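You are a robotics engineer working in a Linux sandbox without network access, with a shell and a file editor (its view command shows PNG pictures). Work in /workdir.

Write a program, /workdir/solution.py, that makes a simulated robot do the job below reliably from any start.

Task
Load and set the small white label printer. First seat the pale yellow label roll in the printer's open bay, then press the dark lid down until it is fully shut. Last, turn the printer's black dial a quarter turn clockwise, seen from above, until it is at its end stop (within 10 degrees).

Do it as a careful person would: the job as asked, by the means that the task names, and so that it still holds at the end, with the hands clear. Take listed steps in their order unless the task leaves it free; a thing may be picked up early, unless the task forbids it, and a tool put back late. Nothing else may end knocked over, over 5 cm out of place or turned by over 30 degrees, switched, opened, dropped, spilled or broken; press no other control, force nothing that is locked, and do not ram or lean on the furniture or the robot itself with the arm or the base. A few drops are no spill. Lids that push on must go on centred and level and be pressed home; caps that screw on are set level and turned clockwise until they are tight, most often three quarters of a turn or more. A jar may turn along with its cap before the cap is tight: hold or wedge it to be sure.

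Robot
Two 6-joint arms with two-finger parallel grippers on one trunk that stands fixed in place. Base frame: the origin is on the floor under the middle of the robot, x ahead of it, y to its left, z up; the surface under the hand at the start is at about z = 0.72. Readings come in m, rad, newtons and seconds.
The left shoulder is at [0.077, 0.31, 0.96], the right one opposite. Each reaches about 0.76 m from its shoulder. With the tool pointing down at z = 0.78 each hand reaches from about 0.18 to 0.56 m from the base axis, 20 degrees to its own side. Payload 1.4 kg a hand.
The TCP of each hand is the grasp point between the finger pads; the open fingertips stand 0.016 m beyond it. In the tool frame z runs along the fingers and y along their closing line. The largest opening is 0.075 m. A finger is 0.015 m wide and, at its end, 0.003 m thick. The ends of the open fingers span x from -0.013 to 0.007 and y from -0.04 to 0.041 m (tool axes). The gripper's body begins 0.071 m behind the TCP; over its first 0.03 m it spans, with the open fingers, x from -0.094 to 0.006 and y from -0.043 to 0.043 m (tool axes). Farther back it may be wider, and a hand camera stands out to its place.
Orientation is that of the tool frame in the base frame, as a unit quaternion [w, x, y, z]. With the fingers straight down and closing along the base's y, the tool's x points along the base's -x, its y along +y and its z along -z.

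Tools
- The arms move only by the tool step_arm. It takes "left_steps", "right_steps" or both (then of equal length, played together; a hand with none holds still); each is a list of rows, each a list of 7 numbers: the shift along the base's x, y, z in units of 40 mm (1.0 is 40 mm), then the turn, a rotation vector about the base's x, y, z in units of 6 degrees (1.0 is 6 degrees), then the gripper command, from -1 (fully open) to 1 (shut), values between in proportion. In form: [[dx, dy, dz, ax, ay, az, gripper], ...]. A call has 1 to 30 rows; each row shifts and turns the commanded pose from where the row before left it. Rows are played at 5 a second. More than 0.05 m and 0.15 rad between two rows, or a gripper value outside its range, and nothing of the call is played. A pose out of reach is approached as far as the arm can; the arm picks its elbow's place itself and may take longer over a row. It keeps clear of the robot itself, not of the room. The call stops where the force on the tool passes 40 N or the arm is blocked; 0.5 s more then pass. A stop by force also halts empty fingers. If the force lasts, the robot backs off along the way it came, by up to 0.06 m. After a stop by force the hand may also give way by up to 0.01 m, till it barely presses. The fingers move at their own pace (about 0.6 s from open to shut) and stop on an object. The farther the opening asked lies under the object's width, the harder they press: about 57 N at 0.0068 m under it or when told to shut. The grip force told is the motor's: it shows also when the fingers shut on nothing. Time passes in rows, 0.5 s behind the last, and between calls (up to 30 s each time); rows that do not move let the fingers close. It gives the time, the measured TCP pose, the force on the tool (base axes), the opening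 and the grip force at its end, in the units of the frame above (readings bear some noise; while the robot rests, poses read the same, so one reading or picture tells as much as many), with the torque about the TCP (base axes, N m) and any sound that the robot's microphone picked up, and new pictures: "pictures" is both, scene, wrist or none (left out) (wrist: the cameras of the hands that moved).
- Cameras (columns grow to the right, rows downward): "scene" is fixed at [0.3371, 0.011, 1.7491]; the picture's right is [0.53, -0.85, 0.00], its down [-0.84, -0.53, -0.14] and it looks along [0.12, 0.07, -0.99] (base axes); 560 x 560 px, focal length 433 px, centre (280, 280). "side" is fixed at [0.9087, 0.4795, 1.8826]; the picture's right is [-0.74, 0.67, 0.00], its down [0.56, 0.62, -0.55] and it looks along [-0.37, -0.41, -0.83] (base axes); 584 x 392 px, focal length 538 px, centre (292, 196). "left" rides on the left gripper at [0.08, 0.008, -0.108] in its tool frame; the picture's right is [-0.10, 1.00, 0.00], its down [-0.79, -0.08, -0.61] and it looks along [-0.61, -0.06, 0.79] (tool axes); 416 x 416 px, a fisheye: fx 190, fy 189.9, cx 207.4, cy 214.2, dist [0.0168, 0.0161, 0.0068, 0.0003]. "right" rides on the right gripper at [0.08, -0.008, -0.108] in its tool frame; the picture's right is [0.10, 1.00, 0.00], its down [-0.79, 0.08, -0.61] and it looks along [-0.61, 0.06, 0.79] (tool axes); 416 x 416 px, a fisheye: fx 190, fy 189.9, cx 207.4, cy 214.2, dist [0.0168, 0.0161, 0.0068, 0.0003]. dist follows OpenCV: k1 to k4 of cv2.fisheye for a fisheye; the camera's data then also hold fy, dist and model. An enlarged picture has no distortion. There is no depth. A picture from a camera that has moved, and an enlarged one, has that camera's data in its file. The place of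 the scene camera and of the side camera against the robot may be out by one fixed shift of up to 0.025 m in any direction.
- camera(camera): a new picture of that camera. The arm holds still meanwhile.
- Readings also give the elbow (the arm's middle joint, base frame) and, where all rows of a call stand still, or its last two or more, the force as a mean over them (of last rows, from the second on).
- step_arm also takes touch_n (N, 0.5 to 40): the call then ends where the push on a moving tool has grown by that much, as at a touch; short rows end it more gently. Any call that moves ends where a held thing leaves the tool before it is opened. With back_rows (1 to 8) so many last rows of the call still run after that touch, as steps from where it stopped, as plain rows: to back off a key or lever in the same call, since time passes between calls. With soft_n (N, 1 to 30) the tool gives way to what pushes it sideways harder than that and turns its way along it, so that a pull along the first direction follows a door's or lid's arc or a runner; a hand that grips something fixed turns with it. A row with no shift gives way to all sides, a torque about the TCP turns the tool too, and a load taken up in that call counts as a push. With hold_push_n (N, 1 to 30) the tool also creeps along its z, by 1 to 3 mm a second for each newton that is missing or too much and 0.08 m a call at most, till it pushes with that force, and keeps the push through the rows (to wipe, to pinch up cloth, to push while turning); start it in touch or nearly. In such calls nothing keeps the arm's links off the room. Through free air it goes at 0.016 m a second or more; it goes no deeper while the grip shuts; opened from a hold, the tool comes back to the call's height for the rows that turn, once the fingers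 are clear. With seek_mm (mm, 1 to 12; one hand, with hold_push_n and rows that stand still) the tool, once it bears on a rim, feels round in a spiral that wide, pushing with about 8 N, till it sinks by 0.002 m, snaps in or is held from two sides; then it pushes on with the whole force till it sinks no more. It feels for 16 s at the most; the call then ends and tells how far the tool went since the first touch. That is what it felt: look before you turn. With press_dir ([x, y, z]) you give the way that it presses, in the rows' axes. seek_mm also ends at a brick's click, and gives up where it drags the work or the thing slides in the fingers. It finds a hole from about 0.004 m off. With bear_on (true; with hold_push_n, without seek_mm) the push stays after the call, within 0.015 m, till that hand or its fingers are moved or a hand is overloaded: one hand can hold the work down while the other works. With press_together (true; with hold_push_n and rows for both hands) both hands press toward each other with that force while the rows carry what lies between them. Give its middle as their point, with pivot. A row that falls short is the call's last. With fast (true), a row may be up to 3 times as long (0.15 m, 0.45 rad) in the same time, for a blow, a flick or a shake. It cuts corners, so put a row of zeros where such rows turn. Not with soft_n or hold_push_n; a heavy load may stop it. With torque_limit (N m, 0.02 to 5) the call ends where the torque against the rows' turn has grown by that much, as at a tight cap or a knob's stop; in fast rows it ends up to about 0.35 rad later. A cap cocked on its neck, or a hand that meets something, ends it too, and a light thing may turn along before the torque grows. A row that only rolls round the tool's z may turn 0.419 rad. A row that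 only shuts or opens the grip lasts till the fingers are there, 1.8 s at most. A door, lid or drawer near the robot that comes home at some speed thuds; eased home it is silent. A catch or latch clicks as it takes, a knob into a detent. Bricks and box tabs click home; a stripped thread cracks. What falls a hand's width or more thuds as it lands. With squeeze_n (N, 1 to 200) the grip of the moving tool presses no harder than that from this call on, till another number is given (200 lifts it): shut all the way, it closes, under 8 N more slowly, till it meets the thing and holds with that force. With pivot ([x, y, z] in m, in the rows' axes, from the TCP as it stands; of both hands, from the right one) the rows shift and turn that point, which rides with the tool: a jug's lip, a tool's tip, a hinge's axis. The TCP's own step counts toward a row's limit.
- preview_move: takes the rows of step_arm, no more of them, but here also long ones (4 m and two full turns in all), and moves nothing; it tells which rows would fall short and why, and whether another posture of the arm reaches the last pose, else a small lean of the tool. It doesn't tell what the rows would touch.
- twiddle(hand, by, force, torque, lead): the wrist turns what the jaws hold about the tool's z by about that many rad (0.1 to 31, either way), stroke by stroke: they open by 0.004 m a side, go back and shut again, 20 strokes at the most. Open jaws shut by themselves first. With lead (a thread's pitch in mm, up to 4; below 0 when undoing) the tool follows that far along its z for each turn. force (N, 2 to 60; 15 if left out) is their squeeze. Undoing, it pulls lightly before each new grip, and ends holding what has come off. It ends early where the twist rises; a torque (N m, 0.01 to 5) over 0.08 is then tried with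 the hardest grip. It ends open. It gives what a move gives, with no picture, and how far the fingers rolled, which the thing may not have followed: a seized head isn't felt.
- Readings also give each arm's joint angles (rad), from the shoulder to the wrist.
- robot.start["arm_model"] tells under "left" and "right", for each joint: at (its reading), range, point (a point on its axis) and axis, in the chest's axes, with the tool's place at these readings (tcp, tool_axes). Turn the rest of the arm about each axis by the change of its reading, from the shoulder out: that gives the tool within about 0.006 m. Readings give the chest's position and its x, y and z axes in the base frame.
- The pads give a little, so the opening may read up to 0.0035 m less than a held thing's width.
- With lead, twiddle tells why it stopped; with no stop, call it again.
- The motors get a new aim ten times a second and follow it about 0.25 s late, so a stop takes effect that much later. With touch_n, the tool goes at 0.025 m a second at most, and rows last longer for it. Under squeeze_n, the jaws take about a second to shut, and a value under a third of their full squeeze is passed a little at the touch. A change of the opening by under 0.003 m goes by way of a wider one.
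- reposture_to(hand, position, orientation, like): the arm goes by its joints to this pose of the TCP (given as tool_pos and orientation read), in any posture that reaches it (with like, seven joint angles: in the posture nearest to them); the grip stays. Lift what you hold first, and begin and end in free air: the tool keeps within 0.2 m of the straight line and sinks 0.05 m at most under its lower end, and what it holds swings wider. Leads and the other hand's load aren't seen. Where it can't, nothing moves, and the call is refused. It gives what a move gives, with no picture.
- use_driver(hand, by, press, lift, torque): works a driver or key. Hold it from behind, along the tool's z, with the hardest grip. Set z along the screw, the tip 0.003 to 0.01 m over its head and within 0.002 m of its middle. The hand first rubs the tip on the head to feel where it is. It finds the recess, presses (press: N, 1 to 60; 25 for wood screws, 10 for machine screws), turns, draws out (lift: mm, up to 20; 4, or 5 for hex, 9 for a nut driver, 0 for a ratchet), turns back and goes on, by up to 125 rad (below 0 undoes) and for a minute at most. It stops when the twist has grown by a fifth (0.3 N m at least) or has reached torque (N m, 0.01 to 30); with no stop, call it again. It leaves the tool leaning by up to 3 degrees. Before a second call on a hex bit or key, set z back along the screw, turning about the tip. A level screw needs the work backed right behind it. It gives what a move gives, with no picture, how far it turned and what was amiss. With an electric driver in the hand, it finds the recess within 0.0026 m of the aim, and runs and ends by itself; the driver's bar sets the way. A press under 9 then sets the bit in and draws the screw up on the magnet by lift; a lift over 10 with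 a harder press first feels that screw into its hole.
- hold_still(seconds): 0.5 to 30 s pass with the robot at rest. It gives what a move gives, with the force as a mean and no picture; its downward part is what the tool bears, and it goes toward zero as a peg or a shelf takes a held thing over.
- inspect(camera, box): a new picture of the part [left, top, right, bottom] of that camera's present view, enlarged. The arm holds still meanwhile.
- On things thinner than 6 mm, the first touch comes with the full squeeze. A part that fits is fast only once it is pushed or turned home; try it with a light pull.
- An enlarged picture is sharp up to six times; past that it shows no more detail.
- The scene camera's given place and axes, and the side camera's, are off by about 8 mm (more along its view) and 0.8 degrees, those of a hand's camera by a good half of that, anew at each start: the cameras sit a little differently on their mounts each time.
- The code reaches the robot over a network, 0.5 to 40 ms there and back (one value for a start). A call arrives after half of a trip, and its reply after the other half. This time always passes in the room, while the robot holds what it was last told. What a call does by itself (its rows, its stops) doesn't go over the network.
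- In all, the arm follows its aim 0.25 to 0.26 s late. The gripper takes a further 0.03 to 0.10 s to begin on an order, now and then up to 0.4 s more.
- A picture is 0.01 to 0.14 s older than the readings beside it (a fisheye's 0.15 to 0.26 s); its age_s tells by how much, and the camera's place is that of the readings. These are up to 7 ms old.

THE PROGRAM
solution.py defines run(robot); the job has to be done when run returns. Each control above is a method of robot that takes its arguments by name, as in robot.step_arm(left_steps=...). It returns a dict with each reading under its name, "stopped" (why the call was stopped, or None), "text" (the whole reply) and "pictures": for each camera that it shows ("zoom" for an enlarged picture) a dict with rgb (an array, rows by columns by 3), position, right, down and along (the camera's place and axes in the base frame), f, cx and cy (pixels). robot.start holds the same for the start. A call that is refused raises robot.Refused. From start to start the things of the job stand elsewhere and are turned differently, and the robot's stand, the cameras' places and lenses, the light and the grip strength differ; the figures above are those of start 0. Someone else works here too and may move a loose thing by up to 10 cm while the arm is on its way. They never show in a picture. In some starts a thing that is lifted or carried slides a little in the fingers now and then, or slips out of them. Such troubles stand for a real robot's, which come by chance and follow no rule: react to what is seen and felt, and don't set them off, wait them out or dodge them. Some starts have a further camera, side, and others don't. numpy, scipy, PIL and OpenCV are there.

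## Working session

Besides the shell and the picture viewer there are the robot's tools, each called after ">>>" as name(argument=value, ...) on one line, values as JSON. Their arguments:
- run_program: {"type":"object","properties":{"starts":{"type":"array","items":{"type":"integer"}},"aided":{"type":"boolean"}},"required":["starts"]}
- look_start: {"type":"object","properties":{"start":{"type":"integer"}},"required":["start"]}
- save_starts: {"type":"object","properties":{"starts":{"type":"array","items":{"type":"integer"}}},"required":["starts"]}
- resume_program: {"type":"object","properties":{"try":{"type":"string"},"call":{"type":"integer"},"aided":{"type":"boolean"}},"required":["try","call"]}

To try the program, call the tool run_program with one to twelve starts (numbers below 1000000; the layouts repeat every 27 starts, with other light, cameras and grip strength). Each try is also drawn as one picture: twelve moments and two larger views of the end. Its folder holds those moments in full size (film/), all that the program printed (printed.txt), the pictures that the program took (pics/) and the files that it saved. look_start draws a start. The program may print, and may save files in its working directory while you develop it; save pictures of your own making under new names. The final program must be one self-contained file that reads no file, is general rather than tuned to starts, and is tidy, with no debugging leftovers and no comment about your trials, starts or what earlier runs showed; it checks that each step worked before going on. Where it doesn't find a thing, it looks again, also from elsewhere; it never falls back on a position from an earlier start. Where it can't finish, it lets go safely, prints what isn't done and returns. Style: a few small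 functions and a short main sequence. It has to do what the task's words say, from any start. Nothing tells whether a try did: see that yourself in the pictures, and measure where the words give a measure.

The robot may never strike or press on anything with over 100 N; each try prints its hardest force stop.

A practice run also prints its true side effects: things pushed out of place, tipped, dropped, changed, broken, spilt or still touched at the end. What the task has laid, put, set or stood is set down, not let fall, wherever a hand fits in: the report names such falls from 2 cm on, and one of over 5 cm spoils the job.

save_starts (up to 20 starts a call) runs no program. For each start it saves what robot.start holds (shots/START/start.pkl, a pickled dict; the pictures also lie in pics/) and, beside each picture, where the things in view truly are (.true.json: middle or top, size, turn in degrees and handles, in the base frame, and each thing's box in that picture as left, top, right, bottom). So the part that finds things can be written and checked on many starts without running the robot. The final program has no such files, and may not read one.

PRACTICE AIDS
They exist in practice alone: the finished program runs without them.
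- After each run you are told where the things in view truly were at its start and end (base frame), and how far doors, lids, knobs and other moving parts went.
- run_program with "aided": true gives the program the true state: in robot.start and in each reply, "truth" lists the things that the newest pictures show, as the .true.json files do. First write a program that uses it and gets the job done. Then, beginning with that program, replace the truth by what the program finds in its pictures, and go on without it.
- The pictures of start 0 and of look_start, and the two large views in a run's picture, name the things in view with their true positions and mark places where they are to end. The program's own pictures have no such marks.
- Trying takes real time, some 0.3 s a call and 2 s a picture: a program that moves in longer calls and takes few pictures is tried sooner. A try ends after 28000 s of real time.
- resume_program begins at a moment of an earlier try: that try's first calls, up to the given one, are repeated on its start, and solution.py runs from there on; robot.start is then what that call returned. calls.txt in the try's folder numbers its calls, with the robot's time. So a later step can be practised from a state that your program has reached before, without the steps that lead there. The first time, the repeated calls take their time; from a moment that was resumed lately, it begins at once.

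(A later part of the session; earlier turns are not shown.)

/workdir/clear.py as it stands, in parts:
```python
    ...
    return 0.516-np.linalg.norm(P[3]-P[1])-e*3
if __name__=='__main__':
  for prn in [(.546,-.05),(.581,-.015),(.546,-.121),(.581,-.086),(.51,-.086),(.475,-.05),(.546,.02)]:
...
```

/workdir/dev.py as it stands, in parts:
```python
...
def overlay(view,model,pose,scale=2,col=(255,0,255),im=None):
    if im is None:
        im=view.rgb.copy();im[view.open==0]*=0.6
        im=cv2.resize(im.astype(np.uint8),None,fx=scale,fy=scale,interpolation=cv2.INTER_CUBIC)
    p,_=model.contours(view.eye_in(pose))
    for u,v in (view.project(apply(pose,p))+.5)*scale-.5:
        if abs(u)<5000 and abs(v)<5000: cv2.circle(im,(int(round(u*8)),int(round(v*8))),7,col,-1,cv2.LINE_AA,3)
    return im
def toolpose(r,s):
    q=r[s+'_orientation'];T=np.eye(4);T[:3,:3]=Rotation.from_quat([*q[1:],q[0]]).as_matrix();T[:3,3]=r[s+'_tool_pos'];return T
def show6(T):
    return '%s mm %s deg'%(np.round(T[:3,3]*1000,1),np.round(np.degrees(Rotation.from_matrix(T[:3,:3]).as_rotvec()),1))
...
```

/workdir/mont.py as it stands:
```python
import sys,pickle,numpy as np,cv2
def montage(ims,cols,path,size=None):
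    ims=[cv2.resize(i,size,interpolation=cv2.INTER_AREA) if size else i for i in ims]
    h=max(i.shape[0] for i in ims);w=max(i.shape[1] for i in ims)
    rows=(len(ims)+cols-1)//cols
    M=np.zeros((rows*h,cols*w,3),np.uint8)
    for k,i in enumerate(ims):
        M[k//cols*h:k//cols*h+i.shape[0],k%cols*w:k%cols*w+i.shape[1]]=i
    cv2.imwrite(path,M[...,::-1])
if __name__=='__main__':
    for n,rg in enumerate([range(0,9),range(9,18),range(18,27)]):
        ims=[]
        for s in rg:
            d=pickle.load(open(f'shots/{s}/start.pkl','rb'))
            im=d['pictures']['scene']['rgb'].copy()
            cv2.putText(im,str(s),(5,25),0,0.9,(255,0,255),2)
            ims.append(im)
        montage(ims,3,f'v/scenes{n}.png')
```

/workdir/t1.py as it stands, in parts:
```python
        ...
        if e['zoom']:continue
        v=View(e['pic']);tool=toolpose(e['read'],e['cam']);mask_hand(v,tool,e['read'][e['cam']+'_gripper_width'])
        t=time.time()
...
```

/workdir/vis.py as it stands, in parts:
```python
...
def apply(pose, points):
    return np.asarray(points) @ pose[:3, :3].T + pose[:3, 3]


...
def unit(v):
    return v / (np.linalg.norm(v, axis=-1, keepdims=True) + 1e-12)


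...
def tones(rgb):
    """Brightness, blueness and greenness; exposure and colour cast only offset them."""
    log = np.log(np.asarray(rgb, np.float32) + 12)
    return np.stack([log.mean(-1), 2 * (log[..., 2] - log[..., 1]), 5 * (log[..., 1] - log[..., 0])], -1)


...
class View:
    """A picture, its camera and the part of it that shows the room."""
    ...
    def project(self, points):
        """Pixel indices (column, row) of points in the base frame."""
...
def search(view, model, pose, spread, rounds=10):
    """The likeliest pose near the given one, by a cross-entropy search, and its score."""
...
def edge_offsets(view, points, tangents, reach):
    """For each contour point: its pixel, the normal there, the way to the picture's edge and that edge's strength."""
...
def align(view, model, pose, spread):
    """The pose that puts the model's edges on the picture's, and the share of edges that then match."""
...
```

View /workdir/v/z.png

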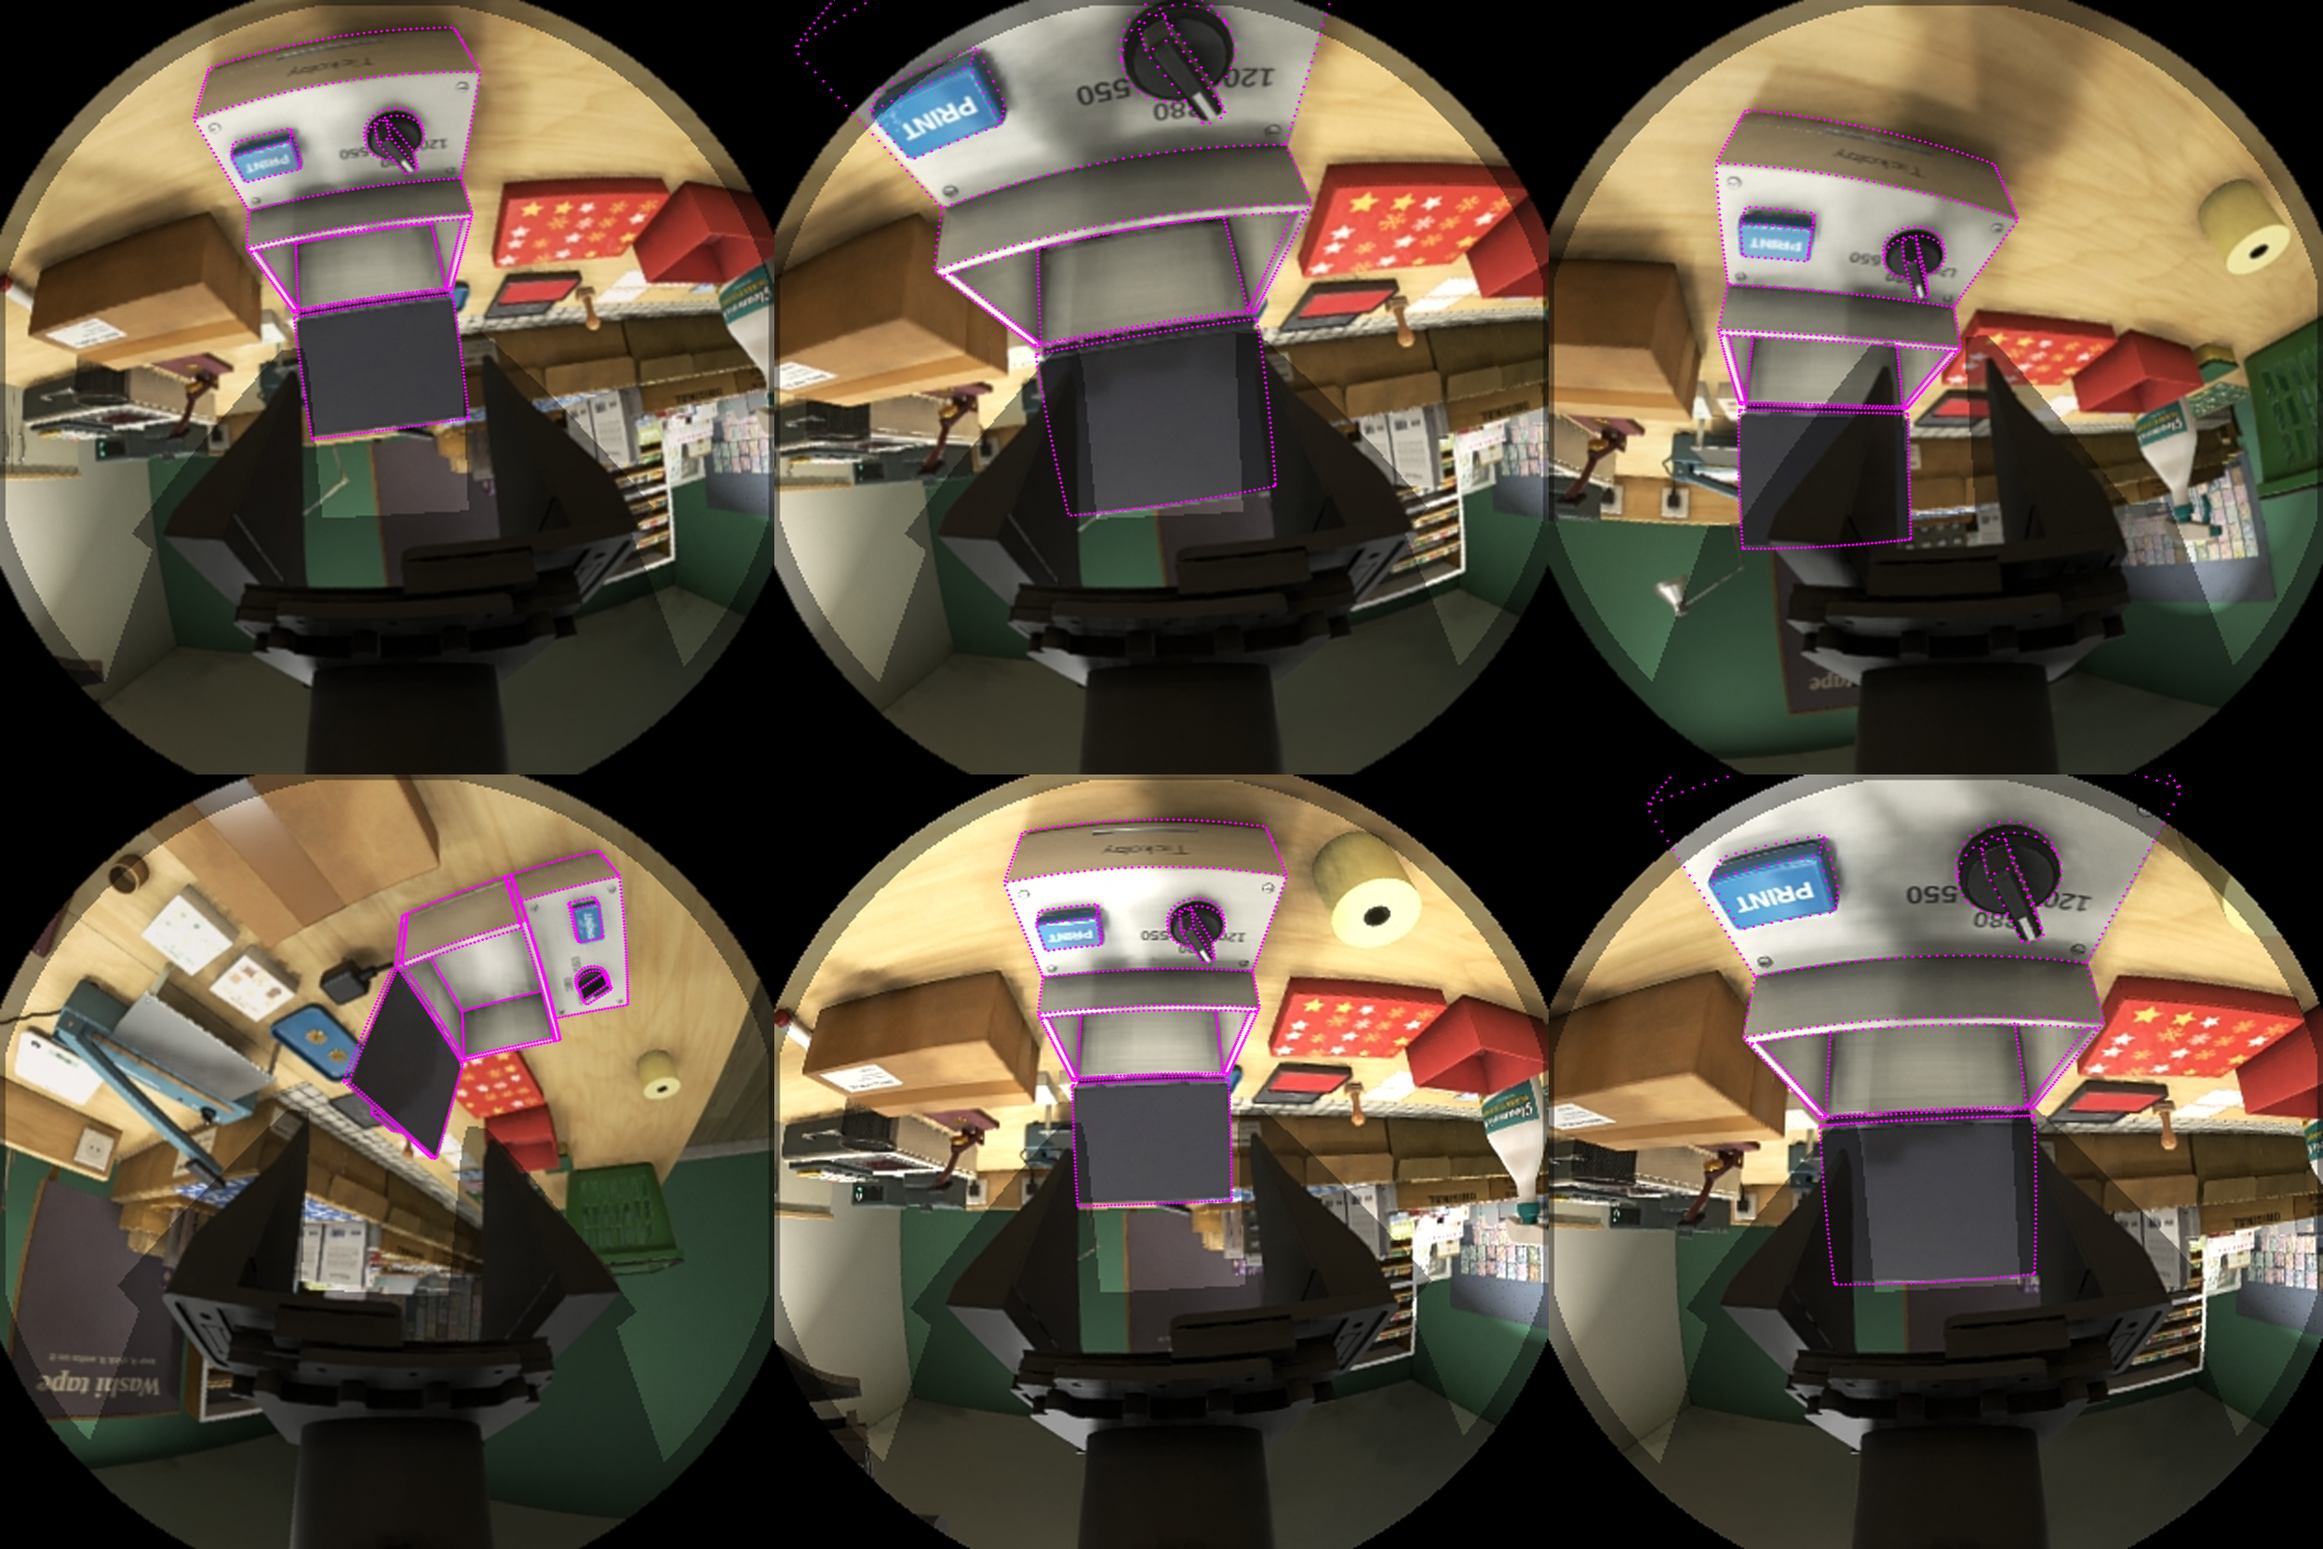

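```bash
cd /workdir; cat > t2.py <<'E'
from dev import *
ims=[]
for s in (0,5,9,12,15,21):
    d=pickle.load(open(f'shots/{s}/start.pkl','rb'))
    for c in ('left','right'):
        im=d['pictures'][c]['rgb'][170:400,70:350].astype(np.float32)
        im=(255*(im/255)**0.55).astype(np.uint8)
        ims.append(cv2.resize(im,None,fx=2,fy=2,interpolation=cv2.INTER_CUBIC))
        p=d['pictures'][c];print(s,c,p['f'],p['cx'],p['cy'],p['dist'],show6(np.linalg.inv(toolpose(d,c))@np.block([[View(p).axes,p['position'][:,None]],[np.zeros(3),1]])))
montage(ims,4,'v/z.png')
E
python3 t2.py
```

```text
0 left 190.0 207.4 214.2 [0.0168 0.0161 0.0068 0.0003] [  79.8    6.9 -108.5] mm [-28.4 -31.3  91.8] deg
0 right 190.0 207.4 214.2 [0.0168 0.0161 0.0068 0.0003] [  80.8   -7.9 -107.1] mm [-30.6 -27.7  81.1] deg
5 left 190.0 207.4 214.2 [0.0168 0.0161 0.0068 0.0003] [  80.2    8.4 -108.4] mm [-28.4 -31.2  91.8] deg
5 right 190.0 207.4 214.2 [0.0168 0.0161 0.0068 0.0003] [  79.3   -7.1 -107.8] mm [-30.5 -27.5  81.2] deg
9 left 190.0 207.4 214.2 [0.0168 0.0161 0.0068 0.0003] [  80.8    7.7 -108.6] mm [-28.5 -31.3  91.7] deg
9 right 190.0 207.4 214.2 [0.0168 0.0161 0.0068 0.0003] [  80.2   -7.1 -107.2] mm [-30.7 -27.7  81.1] deg
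12 left 190.0 207.4 214.2 [0.0168 0.0161 0.0068 0.0003] [  80.     8.5 -108.5] mm [-28.5 -31.3  91.8] deg
12 right 190.0 207.4 214.2 [0.0168 0.0161 0.0068 0.0003] [  79.3   -7.8 -107.4] mm [-30.7 -27.8  81.2] deg
15 left 190.0 207.4 214.2 [0.0168 0.0161 0.0068 0.0003] [  80.4    7.4 -108.6] mm [-28.5 -31.3  91.9] deg
15 right 190.0 207.4 214.2 [0.0168 0.0161 0.0068 0.0003] [  80.5   -7.3 -107.2] mm [-30.5 -27.6  81.2] deg
21 left 190.0 207.4 214.2 [0.0168 0.0161 0.0068 0.0003] [  80.6    7.6 -108.5] mm [-28.5 -31.4  91.8] deg
21 right 190.0 207.4 214.2 [0.0168 0.0161 0.0068 0.0003] [  80.1   -7.1 -107.5] mm [-30.7 -27.7  81.2] deg
```

View /workdir/v/z.png

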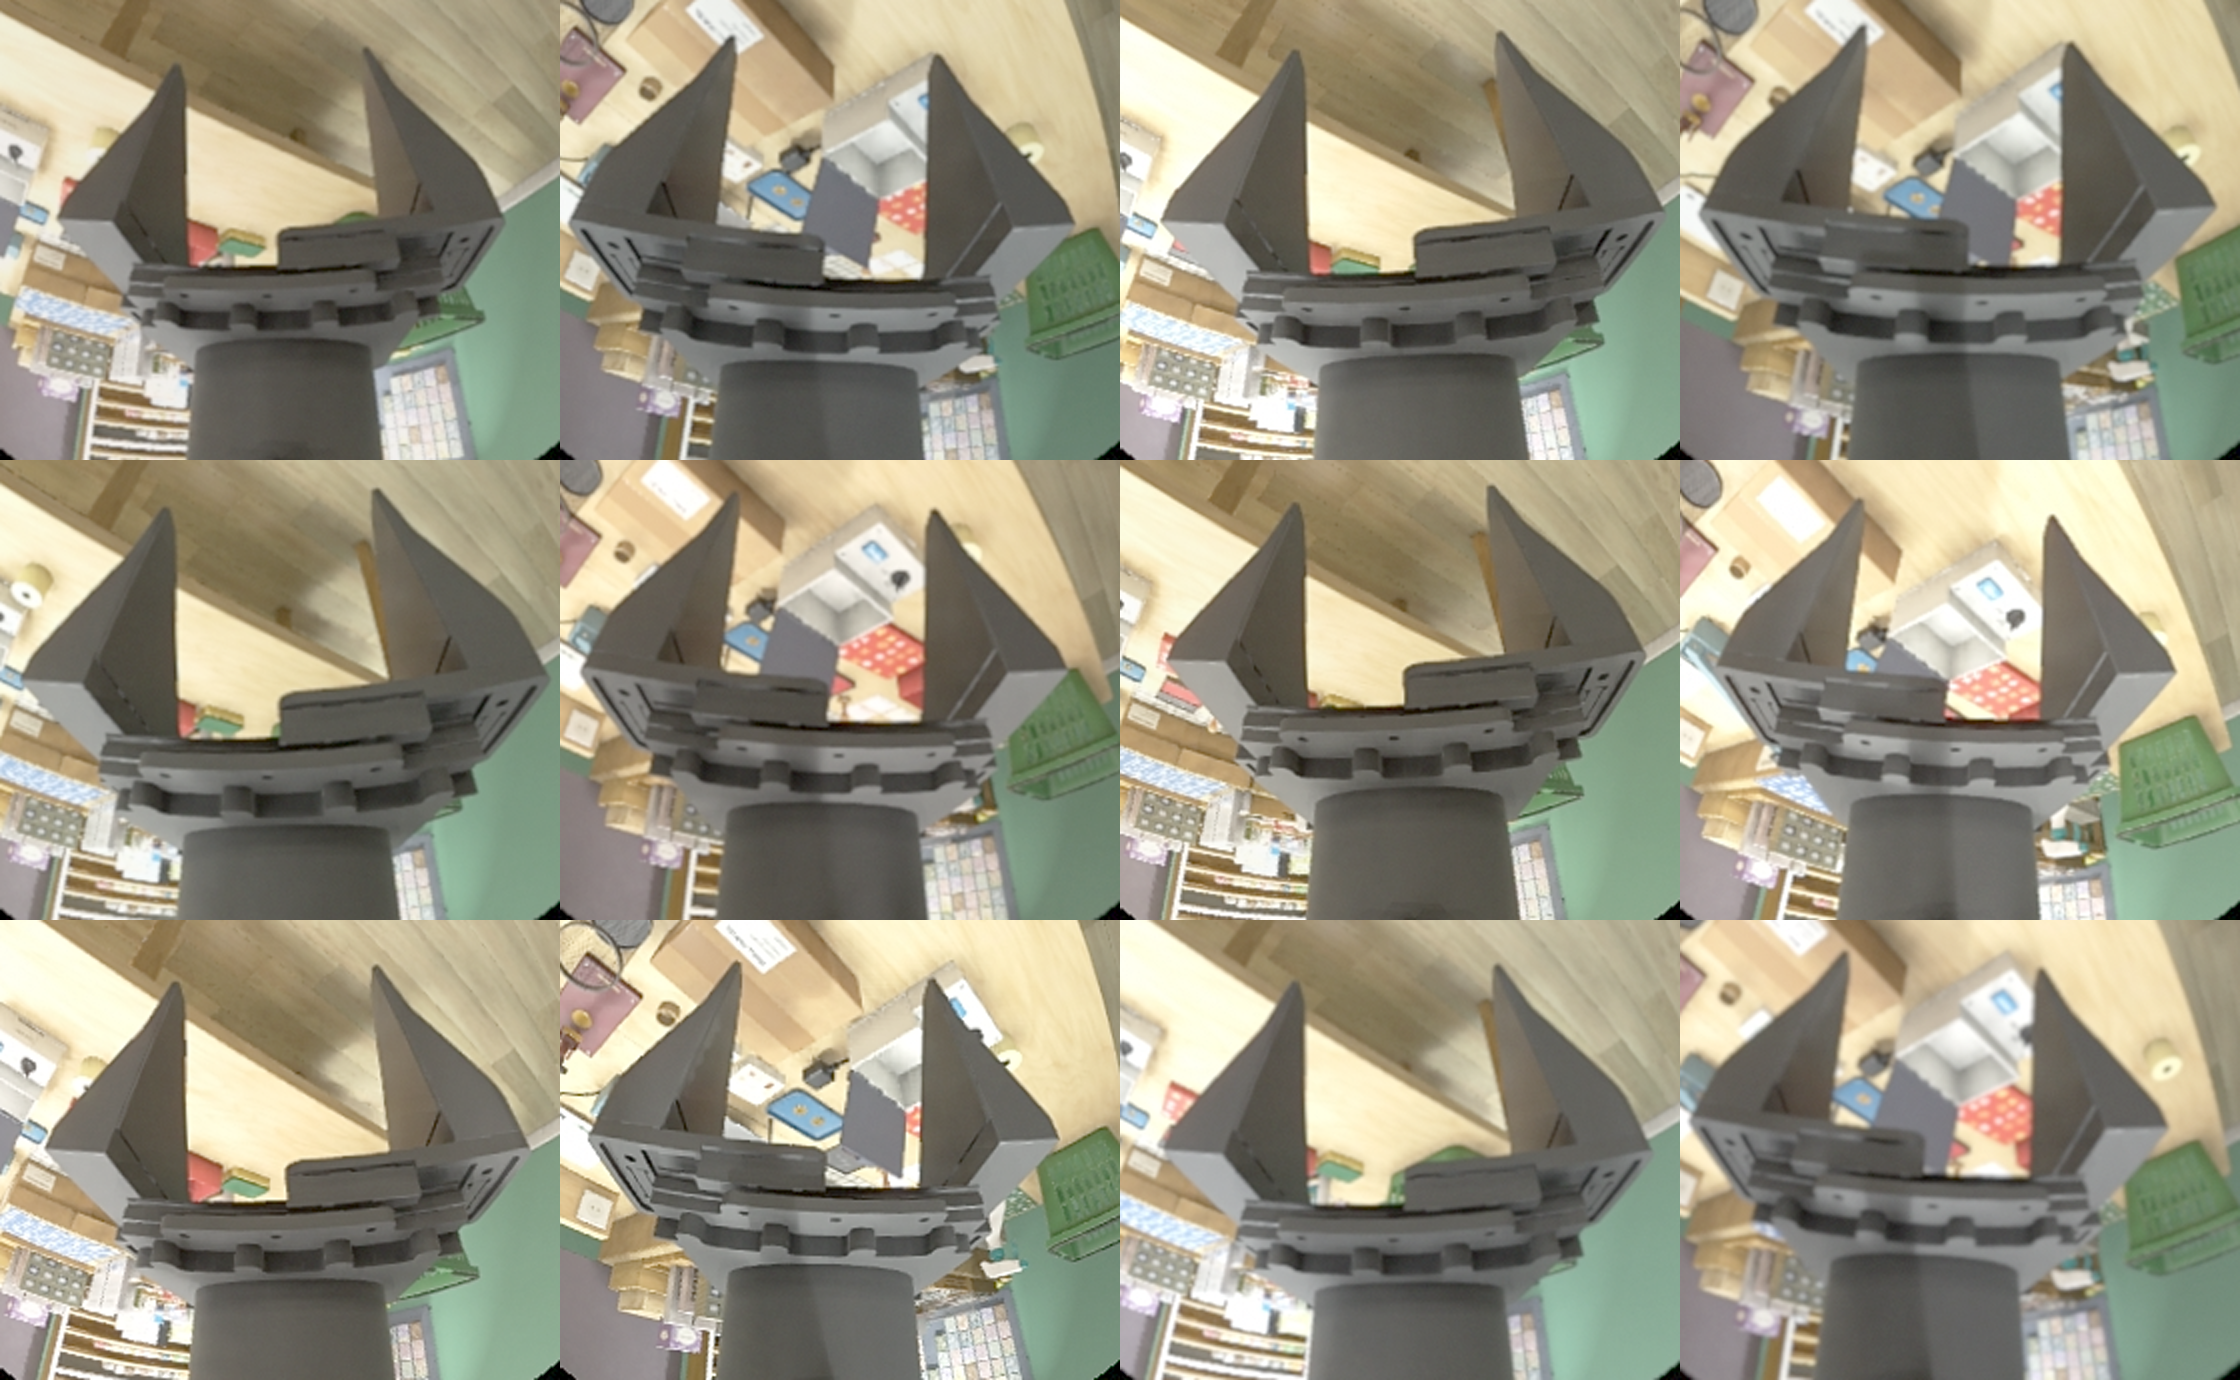

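```bash
cd /workdir; cat > t3.py <<'E'
from dev import *
from scipy.optimize import least_squares
oz=np.array([.0150,.008,0,-.008,-.02,-.035,-.05,-.058])
iz=np.array([.0150,.010,0,-.015,-.03]);ix=np.array([.003,-.006,-.018,-.034,-.052])
class Fingers:
    centre=np.zeros(3)
    def __init__(s,par,w):
        oy,iy,dz=par[:8],par[8:13],par[13]
        line=np.vstack([np.c_[np.full(8,.006),oy,oz][::-1],np.c_[ix,iy,iz]])
        line[7:9,2]+=dz
        P=[];T=[];s.seg=[]
        for sg in(-1,1):
            L=(line+[0,w/2,0])*[1,sg,1]
            for k,(a,b) in enumerate(zip(L,L[1:])):
                n=[4,8,8,6,4,4,4,3,4,6,7,7][k]
                P.append(a+np.outer((np.arange(n)+.5)/n,b-a));T.append(np.tile(unit(b-a),(n,1)));s.seg+=[sg]*n
        s.P=np.vstack(P);s.T=np.vstack(T);s.seg=np.array(s.seg)
    def contours(s,eye):return s.P,s.T
    def patches(s,eye,density):
        out=unit(np.cross(s.T,eye-s.P))*s.seg[:,None]
        if np.mean(out[:20,1]*s.seg[:20])<0:out=-out
        pts=np.vstack([s.P+k*out for k in(-.0012,.0015,.004)])
        return pts,tones(np.repeat([(35,35,35),(150,140,120),(150,140,120)],len(s.P),0))
if __name__=='__main__':
    data=[]
    for s in range(40):
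        d=pickle.load(open(f'shots/{s}/start.pkl','rb'))
        for c in('left','right'):data.append((View(d['pictures'][c]),toolpose(d,c),d[c+'_gripper_width'],c))
    par=np.array([.002,.005,.007,.009,.015,.021,.026,.027,0,0,0,0,0,0])
    poses=[]
    for v,tool,w,c in data:
        p,sc=search(v,Fingers(par,w),tool,[.003]*3+[0]*3,8);poses.append(p)
    for it in range(6):
        Q=[];J=[];r=[];W=[]
        for i,(v,tool,w,c) in enumerate(data):
            F=Fingers(par,w)
            poses[i],q=align(v,F,poses[i],[.004]*3+[.003]*3);Q.append(q)
        E=np.array([(np.linalg.inv(t[1])@p)[:3,3] for t,p in zip(data,poses)])
        m=E.mean(0)
        print(it,'q',np.round(np.percentile(Q,[0,10,50]),2),'mean',np.round(m*1000,1),np.round(E[::2].mean(0)*1000,1),np.round(E[1::2].mean(0)*1000,1),'sd',np.round(E.std(0)*1000,1))
        for i,(v,tool,w,c) in enumerate(data):
            F=Fingers(par,w);p=poses[i]
            px,n,off,st=edge_offsets(v,apply(p,F.P),F.T@p[:3,:3].T,4 if it<3 else 2)
            J.append(np.stack([np.sum((v.project(apply(p,Fingers(par+1e-5*e,w).P))-px)*n,1)/1e-5 for e in np.eye(14)],1));r.append(off);W.append(np.nan_to_num(np.minimum(st,1.5)))
        J=np.vstack(J);r=np.concatenate(r);W=np.concatenate(W);st=np.zeros(14)
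        for _ in range(8):
            w=W/(1+(r-J@st)**2/(2 if it<3 else .5));st=np.linalg.solve((J.T*w)@J+1e4*np.eye(14),(J.T*w)@r)
        par=par+st;print(np.round(par*1000,1))
    pickle.dump(par,open('fingerpar.pkl','wb'))
    ims=[overlay(data[i][0],Fingers(par,data[i][2]),poses[i],3)[520:1000,230:1030] for i in list(np.argsort(Q)[:3])+[0,1,30]]
    montage(ims,2,'v/z.png')
E
python3 t3.py
```

```text
0 q [0.52 0.55 0.6 ] mean [-1.1  0.1 -5.9] [-2.1  0.2 -3.5] [-0.1 -0.  -8.3] sd [3.9 2.8 5. ]
[ 3.4  6.   7.1  9.5 14.5 21.  26.2 26.1 -0.5 -1.4 -0.4  1.1  2.3  3.9]
1 q [0.49 0.62 0.81] mean [-1.1  0.1 -6.1] [-1.7  0.3 -4.7] [-0.4 -0.  -7.4] sd [3.8 2.9 4.6]
[ 3.2  5.9  7.1  9.5 14.5 21.  26.1 25.2 -0.2 -1.5 -0.4  1.1  3.   6.5]
2 q [0.58 0.67 0.88] mean [-1.   0.1 -6.2] [-1.3  0.4 -5.7] [-0.7 -0.1 -6.7] sd [3.8 2.9 4.5]
[ 2.8  5.9  7.1  9.5 14.5 21.1 26.  24.3  0.3 -1.5 -0.4  1.1  3.   8.4]
3 q [0.62 0.72 0.9 ] mean [-1.   0.2 -6.3] [-1.1  0.4 -6.6] [-0.9 -0.1 -6.1] sd [3.8 2.9 4.5]
[ 2.8  5.8  7.1  9.5 14.5 21.  26.3 24.   0.4 -1.5 -0.4  1.1  3.   8.8]
4 q [0.69 0.82 0.92] mean [-0.9  0.2 -6.4] [-0.9  0.5 -7.1] [-1.  -0.1 -5.7] sd [3.8 2.8 4.5]
[ 2.7  5.8  7.   9.4 14.5 21.  26.4 23.9  0.4 -1.5 -0.3  1.1  3.   9. ]
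5 q [0.68 0.85 0.92] mean [-0.9  0.2 -6.4] [-0.8  0.5 -7.3] [-1.1 -0.1 -5.5] sd [3.8 2.8 4.6]
[ 2.7  5.8  7.   9.4 14.5 20.9 26.5 23.8  0.4 -1.5 -0.4  1.1  2.9  9. ]
```

View /workdir/v/z.png

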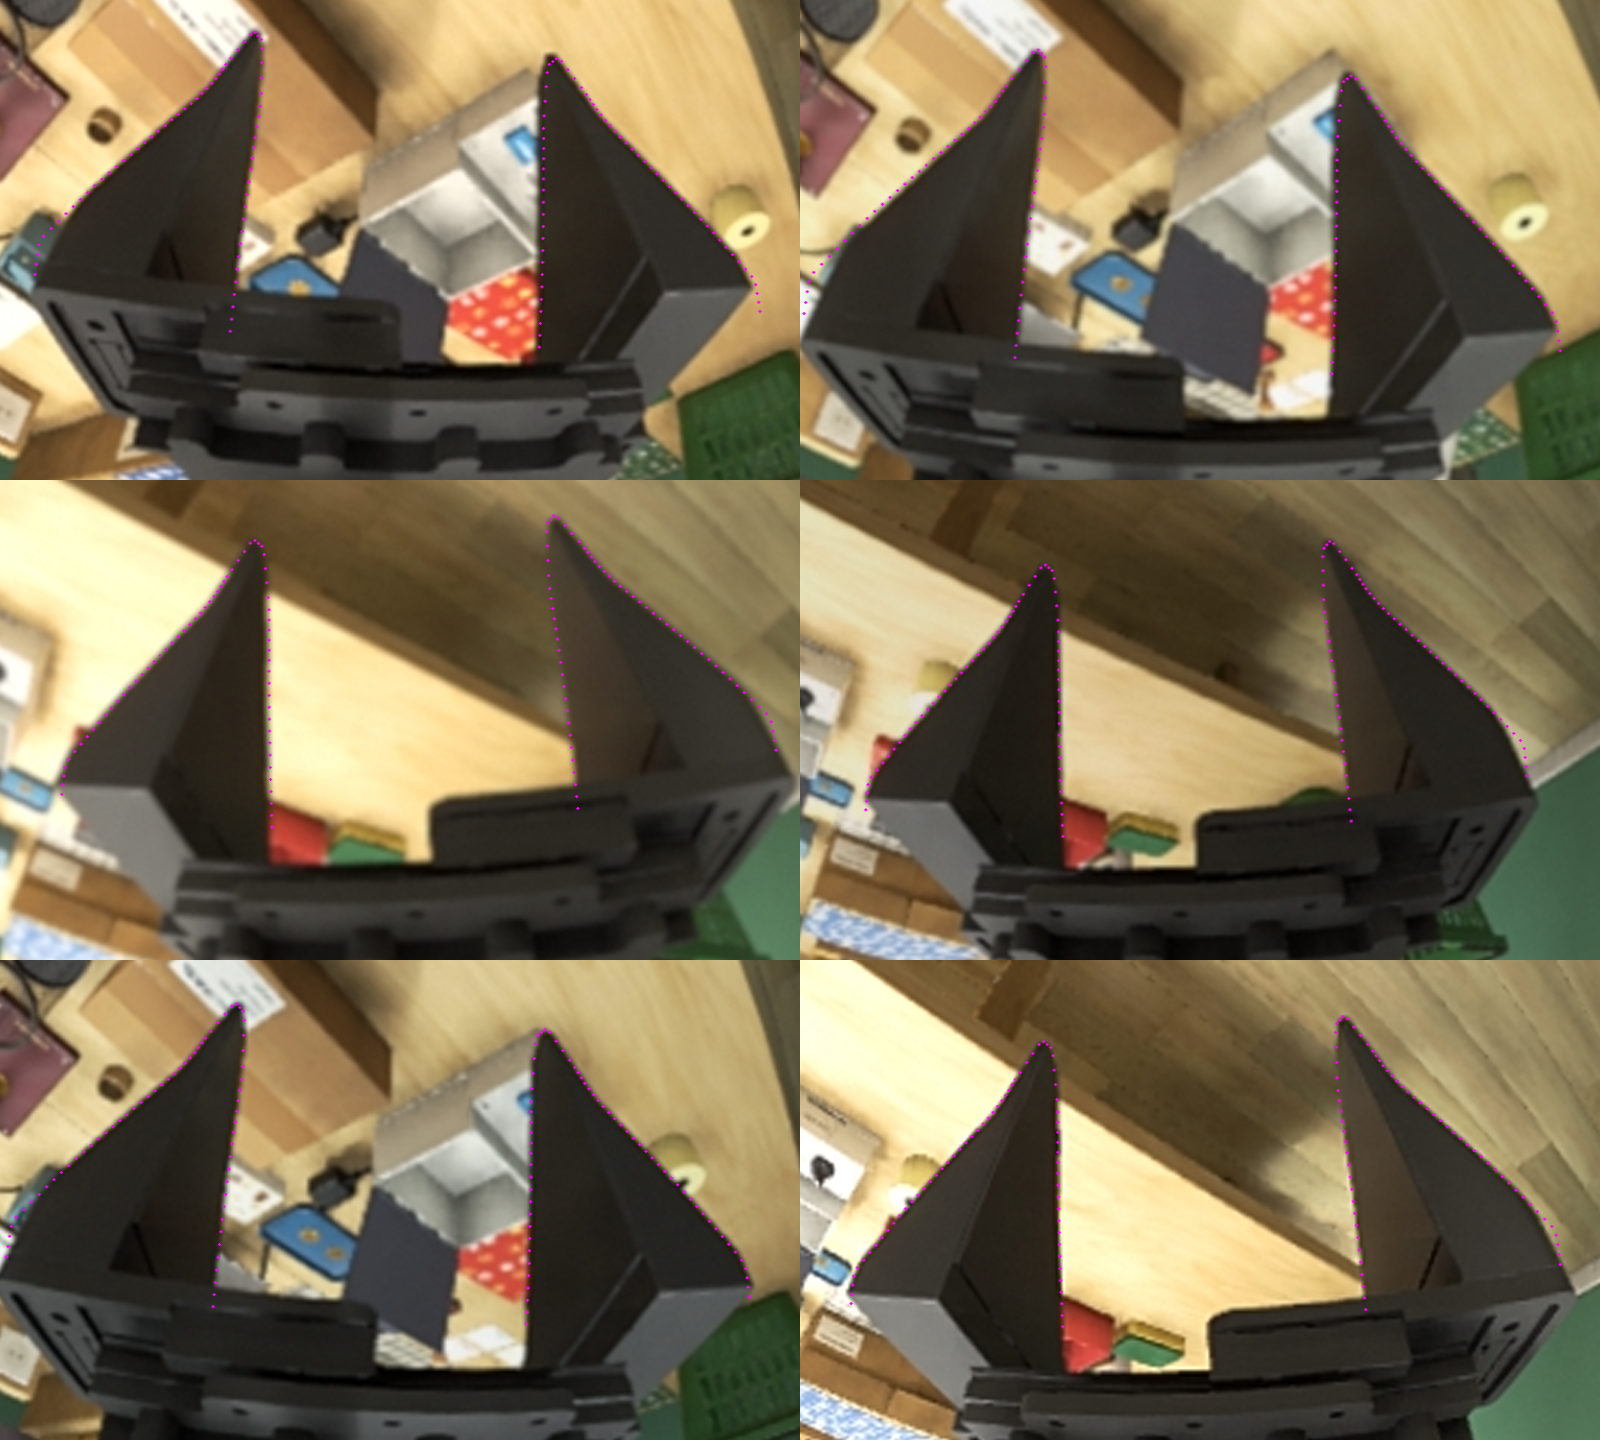

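```bash
cd /workdir; cat > t3.py <<'E'
from dev import *
LINE=np.array([(.005,.0235,-.048),(.005,.0145,-.0265),(.005,.0072,-.0065),(.005,.0052,.003),(.005,.0026,.017),(.002,.0004,.017),(-.007,-.0012,.006),(-.019,-.0004,-.0065),(-.045,.0022,-.029)])
NP=len(LINE)+1
def line_of(par):
    L=LINE.copy();L[:,1]+=par[:-1];L[4:6,2]+=par[-1];return L
class Fingers:
    centre=np.zeros(3)
    def __init__(s,par,w):
        line=line_of(par)
        P=[];T=[];s.seg=[]
        for sg in(-1,1):
            L=(line+[0,w/2,0])*[1,sg,1]
            for k,(a,b) in enumerate(zip(L,L[1:])):
                n=[10,10,5,7,4,6,7,12][k]
                P.append(a+np.outer((np.arange(n)+.5)/n,b-a));T.append(np.tile(unit(b-a),(n,1)));s.seg+=[sg]*n
        s.P=np.vstack(P);s.T=np.vstack(T);s.seg=np.array(s.seg)
    def contours(s,eye):return s.P,s.T
    def patches(s,eye,density):
        out=unit(np.cross(s.T,eye-s.P))*s.seg[:,None]
        if np.mean(out[:20,1]*s.seg[:20])<0:out=-out
        pts=np.vstack([s.P+k*out for k in(-.0012,.0012,.003)])
        return pts,tones(np.repeat([(35,35,35),(150,145,135),(150,145,135)],len(s.P),0))
if __name__=='__main__':
    data=[]
    for s in range(40):
        d=pickle.load(open(f'shots/{s}/start.pkl','rb'))
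        for c in('left','right'):data.append((View(d['pictures'][c]),toolpose(d,c),d[c+'_gripper_width'],c))
    par=np.zeros(NP)
    for it in range(5):
        Q=[];J=[];r=[];W=[];poses=[];S=[]
        for i,(v,tool,w,c) in enumerate(data):
            F=Fingers(par,w)
            p0,sc=search(v,F,tool,[.004]*3+[0]*3,10)
            p,q=align(v,F,p0,[.004]*3+[.004]*3);Q.append(q);poses.append(p);S.append(np.linalg.norm((p-p0)[:3,3]))
        E=np.array([(np.linalg.inv(t[1])@p)[:3,3] for t,p in zip(data,poses)])
        m=E.mean(0)
        print(it,'q',np.round(np.percentile(Q,[0,10,50]),2),'mean',np.round(m*1000,1),np.round(E[::2].mean(0)*1000,1),np.round(E[1::2].mean(0)*1000,1),'sd',np.round(E.std(0)*1000,1),'max',np.round(np.abs(E).max(0)*1000,1),'search diff',np.round(np.percentile(S,[50,100])*1000,1))
        if it==4:break
        for i,(v,tool,w,c) in enumerate(data):
            F=Fingers(par,w);p=poses[i]
            px,n,off,st=edge_offsets(v,apply(p,F.P),F.T@p[:3,:3].T,3)
            J.append(np.stack([np.sum((v.project(apply(p,Fingers(par+1e-5*e,w).P))-px)*n,1)/1e-5 for e in np.eye(NP)],1));r.append(off);W.append(np.nan_to_num(np.minimum(st,1.5)))
        J=np.vstack(J);r=np.concatenate(r);W=np.concatenate(W);st=np.zeros(NP)
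        for _ in range(8):
            w=W/(1+(r-J@st)**2/.5);st=np.linalg.solve((J.T*w)@J+1e4*np.eye(NP),(J.T*w)@r)
        par=par+st;print(np.round(line_of(par)*1000,1).tolist())
    pickle.dump(par,open('fingerpar.pkl','wb'))
    ims=[overlay(data[i][0],Fingers(par,data[i][2]),poses[i],3)[520:1000,230:1030] for i in list(np.argsort(Q)[:3])+[0]]
    montage(ims,2,'v/z.png')
E
python3 t3.py
```

```text
0 q [0.71 0.84 0.95] mean [ 0.4  0.2 -0.9] [ 0.5  0.5 -1.7] [ 0.2 -0.2 -0. ] sd [3.8 2.8 4.6] max [11.7  7.2 10.7] search diff [1.4 3.3]
[[5.0, 23.7, -48.0], [5.0, 14.5, -26.5], [5.0, 6.7, -6.5], [5.0, 5.5, 3.0], [5.0, 2.6, 17.8], [2.0, 0.3, 17.8], [-7.0, -1.3, 6.0], [-19.0, -0.5, -6.5], [-45.0, 2.1, -29.0]]
1 q [0.73 0.88 0.96] mean [ 0.5  0.2 -1.5] [ 0.7  0.5 -2.4] [ 0.4 -0.2 -0.6] sd [3.8 2.8 4.6] max [11.6  7.3 10.7] search diff [1.4 3. ]
[[5.0, 23.7, -48.0], [5.0, 14.5, -26.5], [5.0, 6.7, -6.5], [5.0, 5.5, 3.0], [5.0, 2.5, 18.2], [2.0, 0.2, 18.2], [-7.0, -1.5, 6.0], [-19.0, -0.7, -6.5], [-45.0, 1.9, -29.0]]
2 q [0.69 0.88 0.96] mean [ 0.7  0.2 -2.2] [ 0.9  0.5 -3. ] [ 0.6 -0.2 -1.3] sd [3.8 2.8 4.6] max [11.4  7.2 11.4] search diff [1.3 2.6]
[[5.0, 23.7, -48.0], [5.0, 14.6, -26.5], [5.0, 6.7, -6.5], [5.0, 5.4, 3.0], [5.0, 2.4, 18.5], [2.0, 0.1, 18.5], [-7.0, -1.6, 6.0], [-19.0, -0.8, -6.5], [-45.0, 1.8, -29.0]]
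3 q [0.72 0.83 0.96] mean [ 0.9  0.2 -2.8] [ 1.   0.6 -3.6] [ 0.8 -0.2 -2.1] sd [3.8 2.8 4.5] max [11.2  7.  13.3] search diff [1.3 2.8]
[[5.0, 23.8, -48.0], [5.0, 14.7, -26.5], [5.0, 6.7, -6.5], [5.0, 5.4, 3.0], [5.0, 2.3, 18.9], [2.0, -0.0, 18.9], [-7.0, -1.8, 6.0], [-19.0, -0.9, -6.5], [-45.0, 1.6, -29.0]]
4 q [0.74 0.83 0.96] mean [ 1.1  0.2 -3.4] [ 1.2  0.6 -4.2] [ 1.  -0.2 -2.6] sd [3.8 2.8 4.6] max [10.9  7.1 13. ] search diff [1.3 2.8]
```

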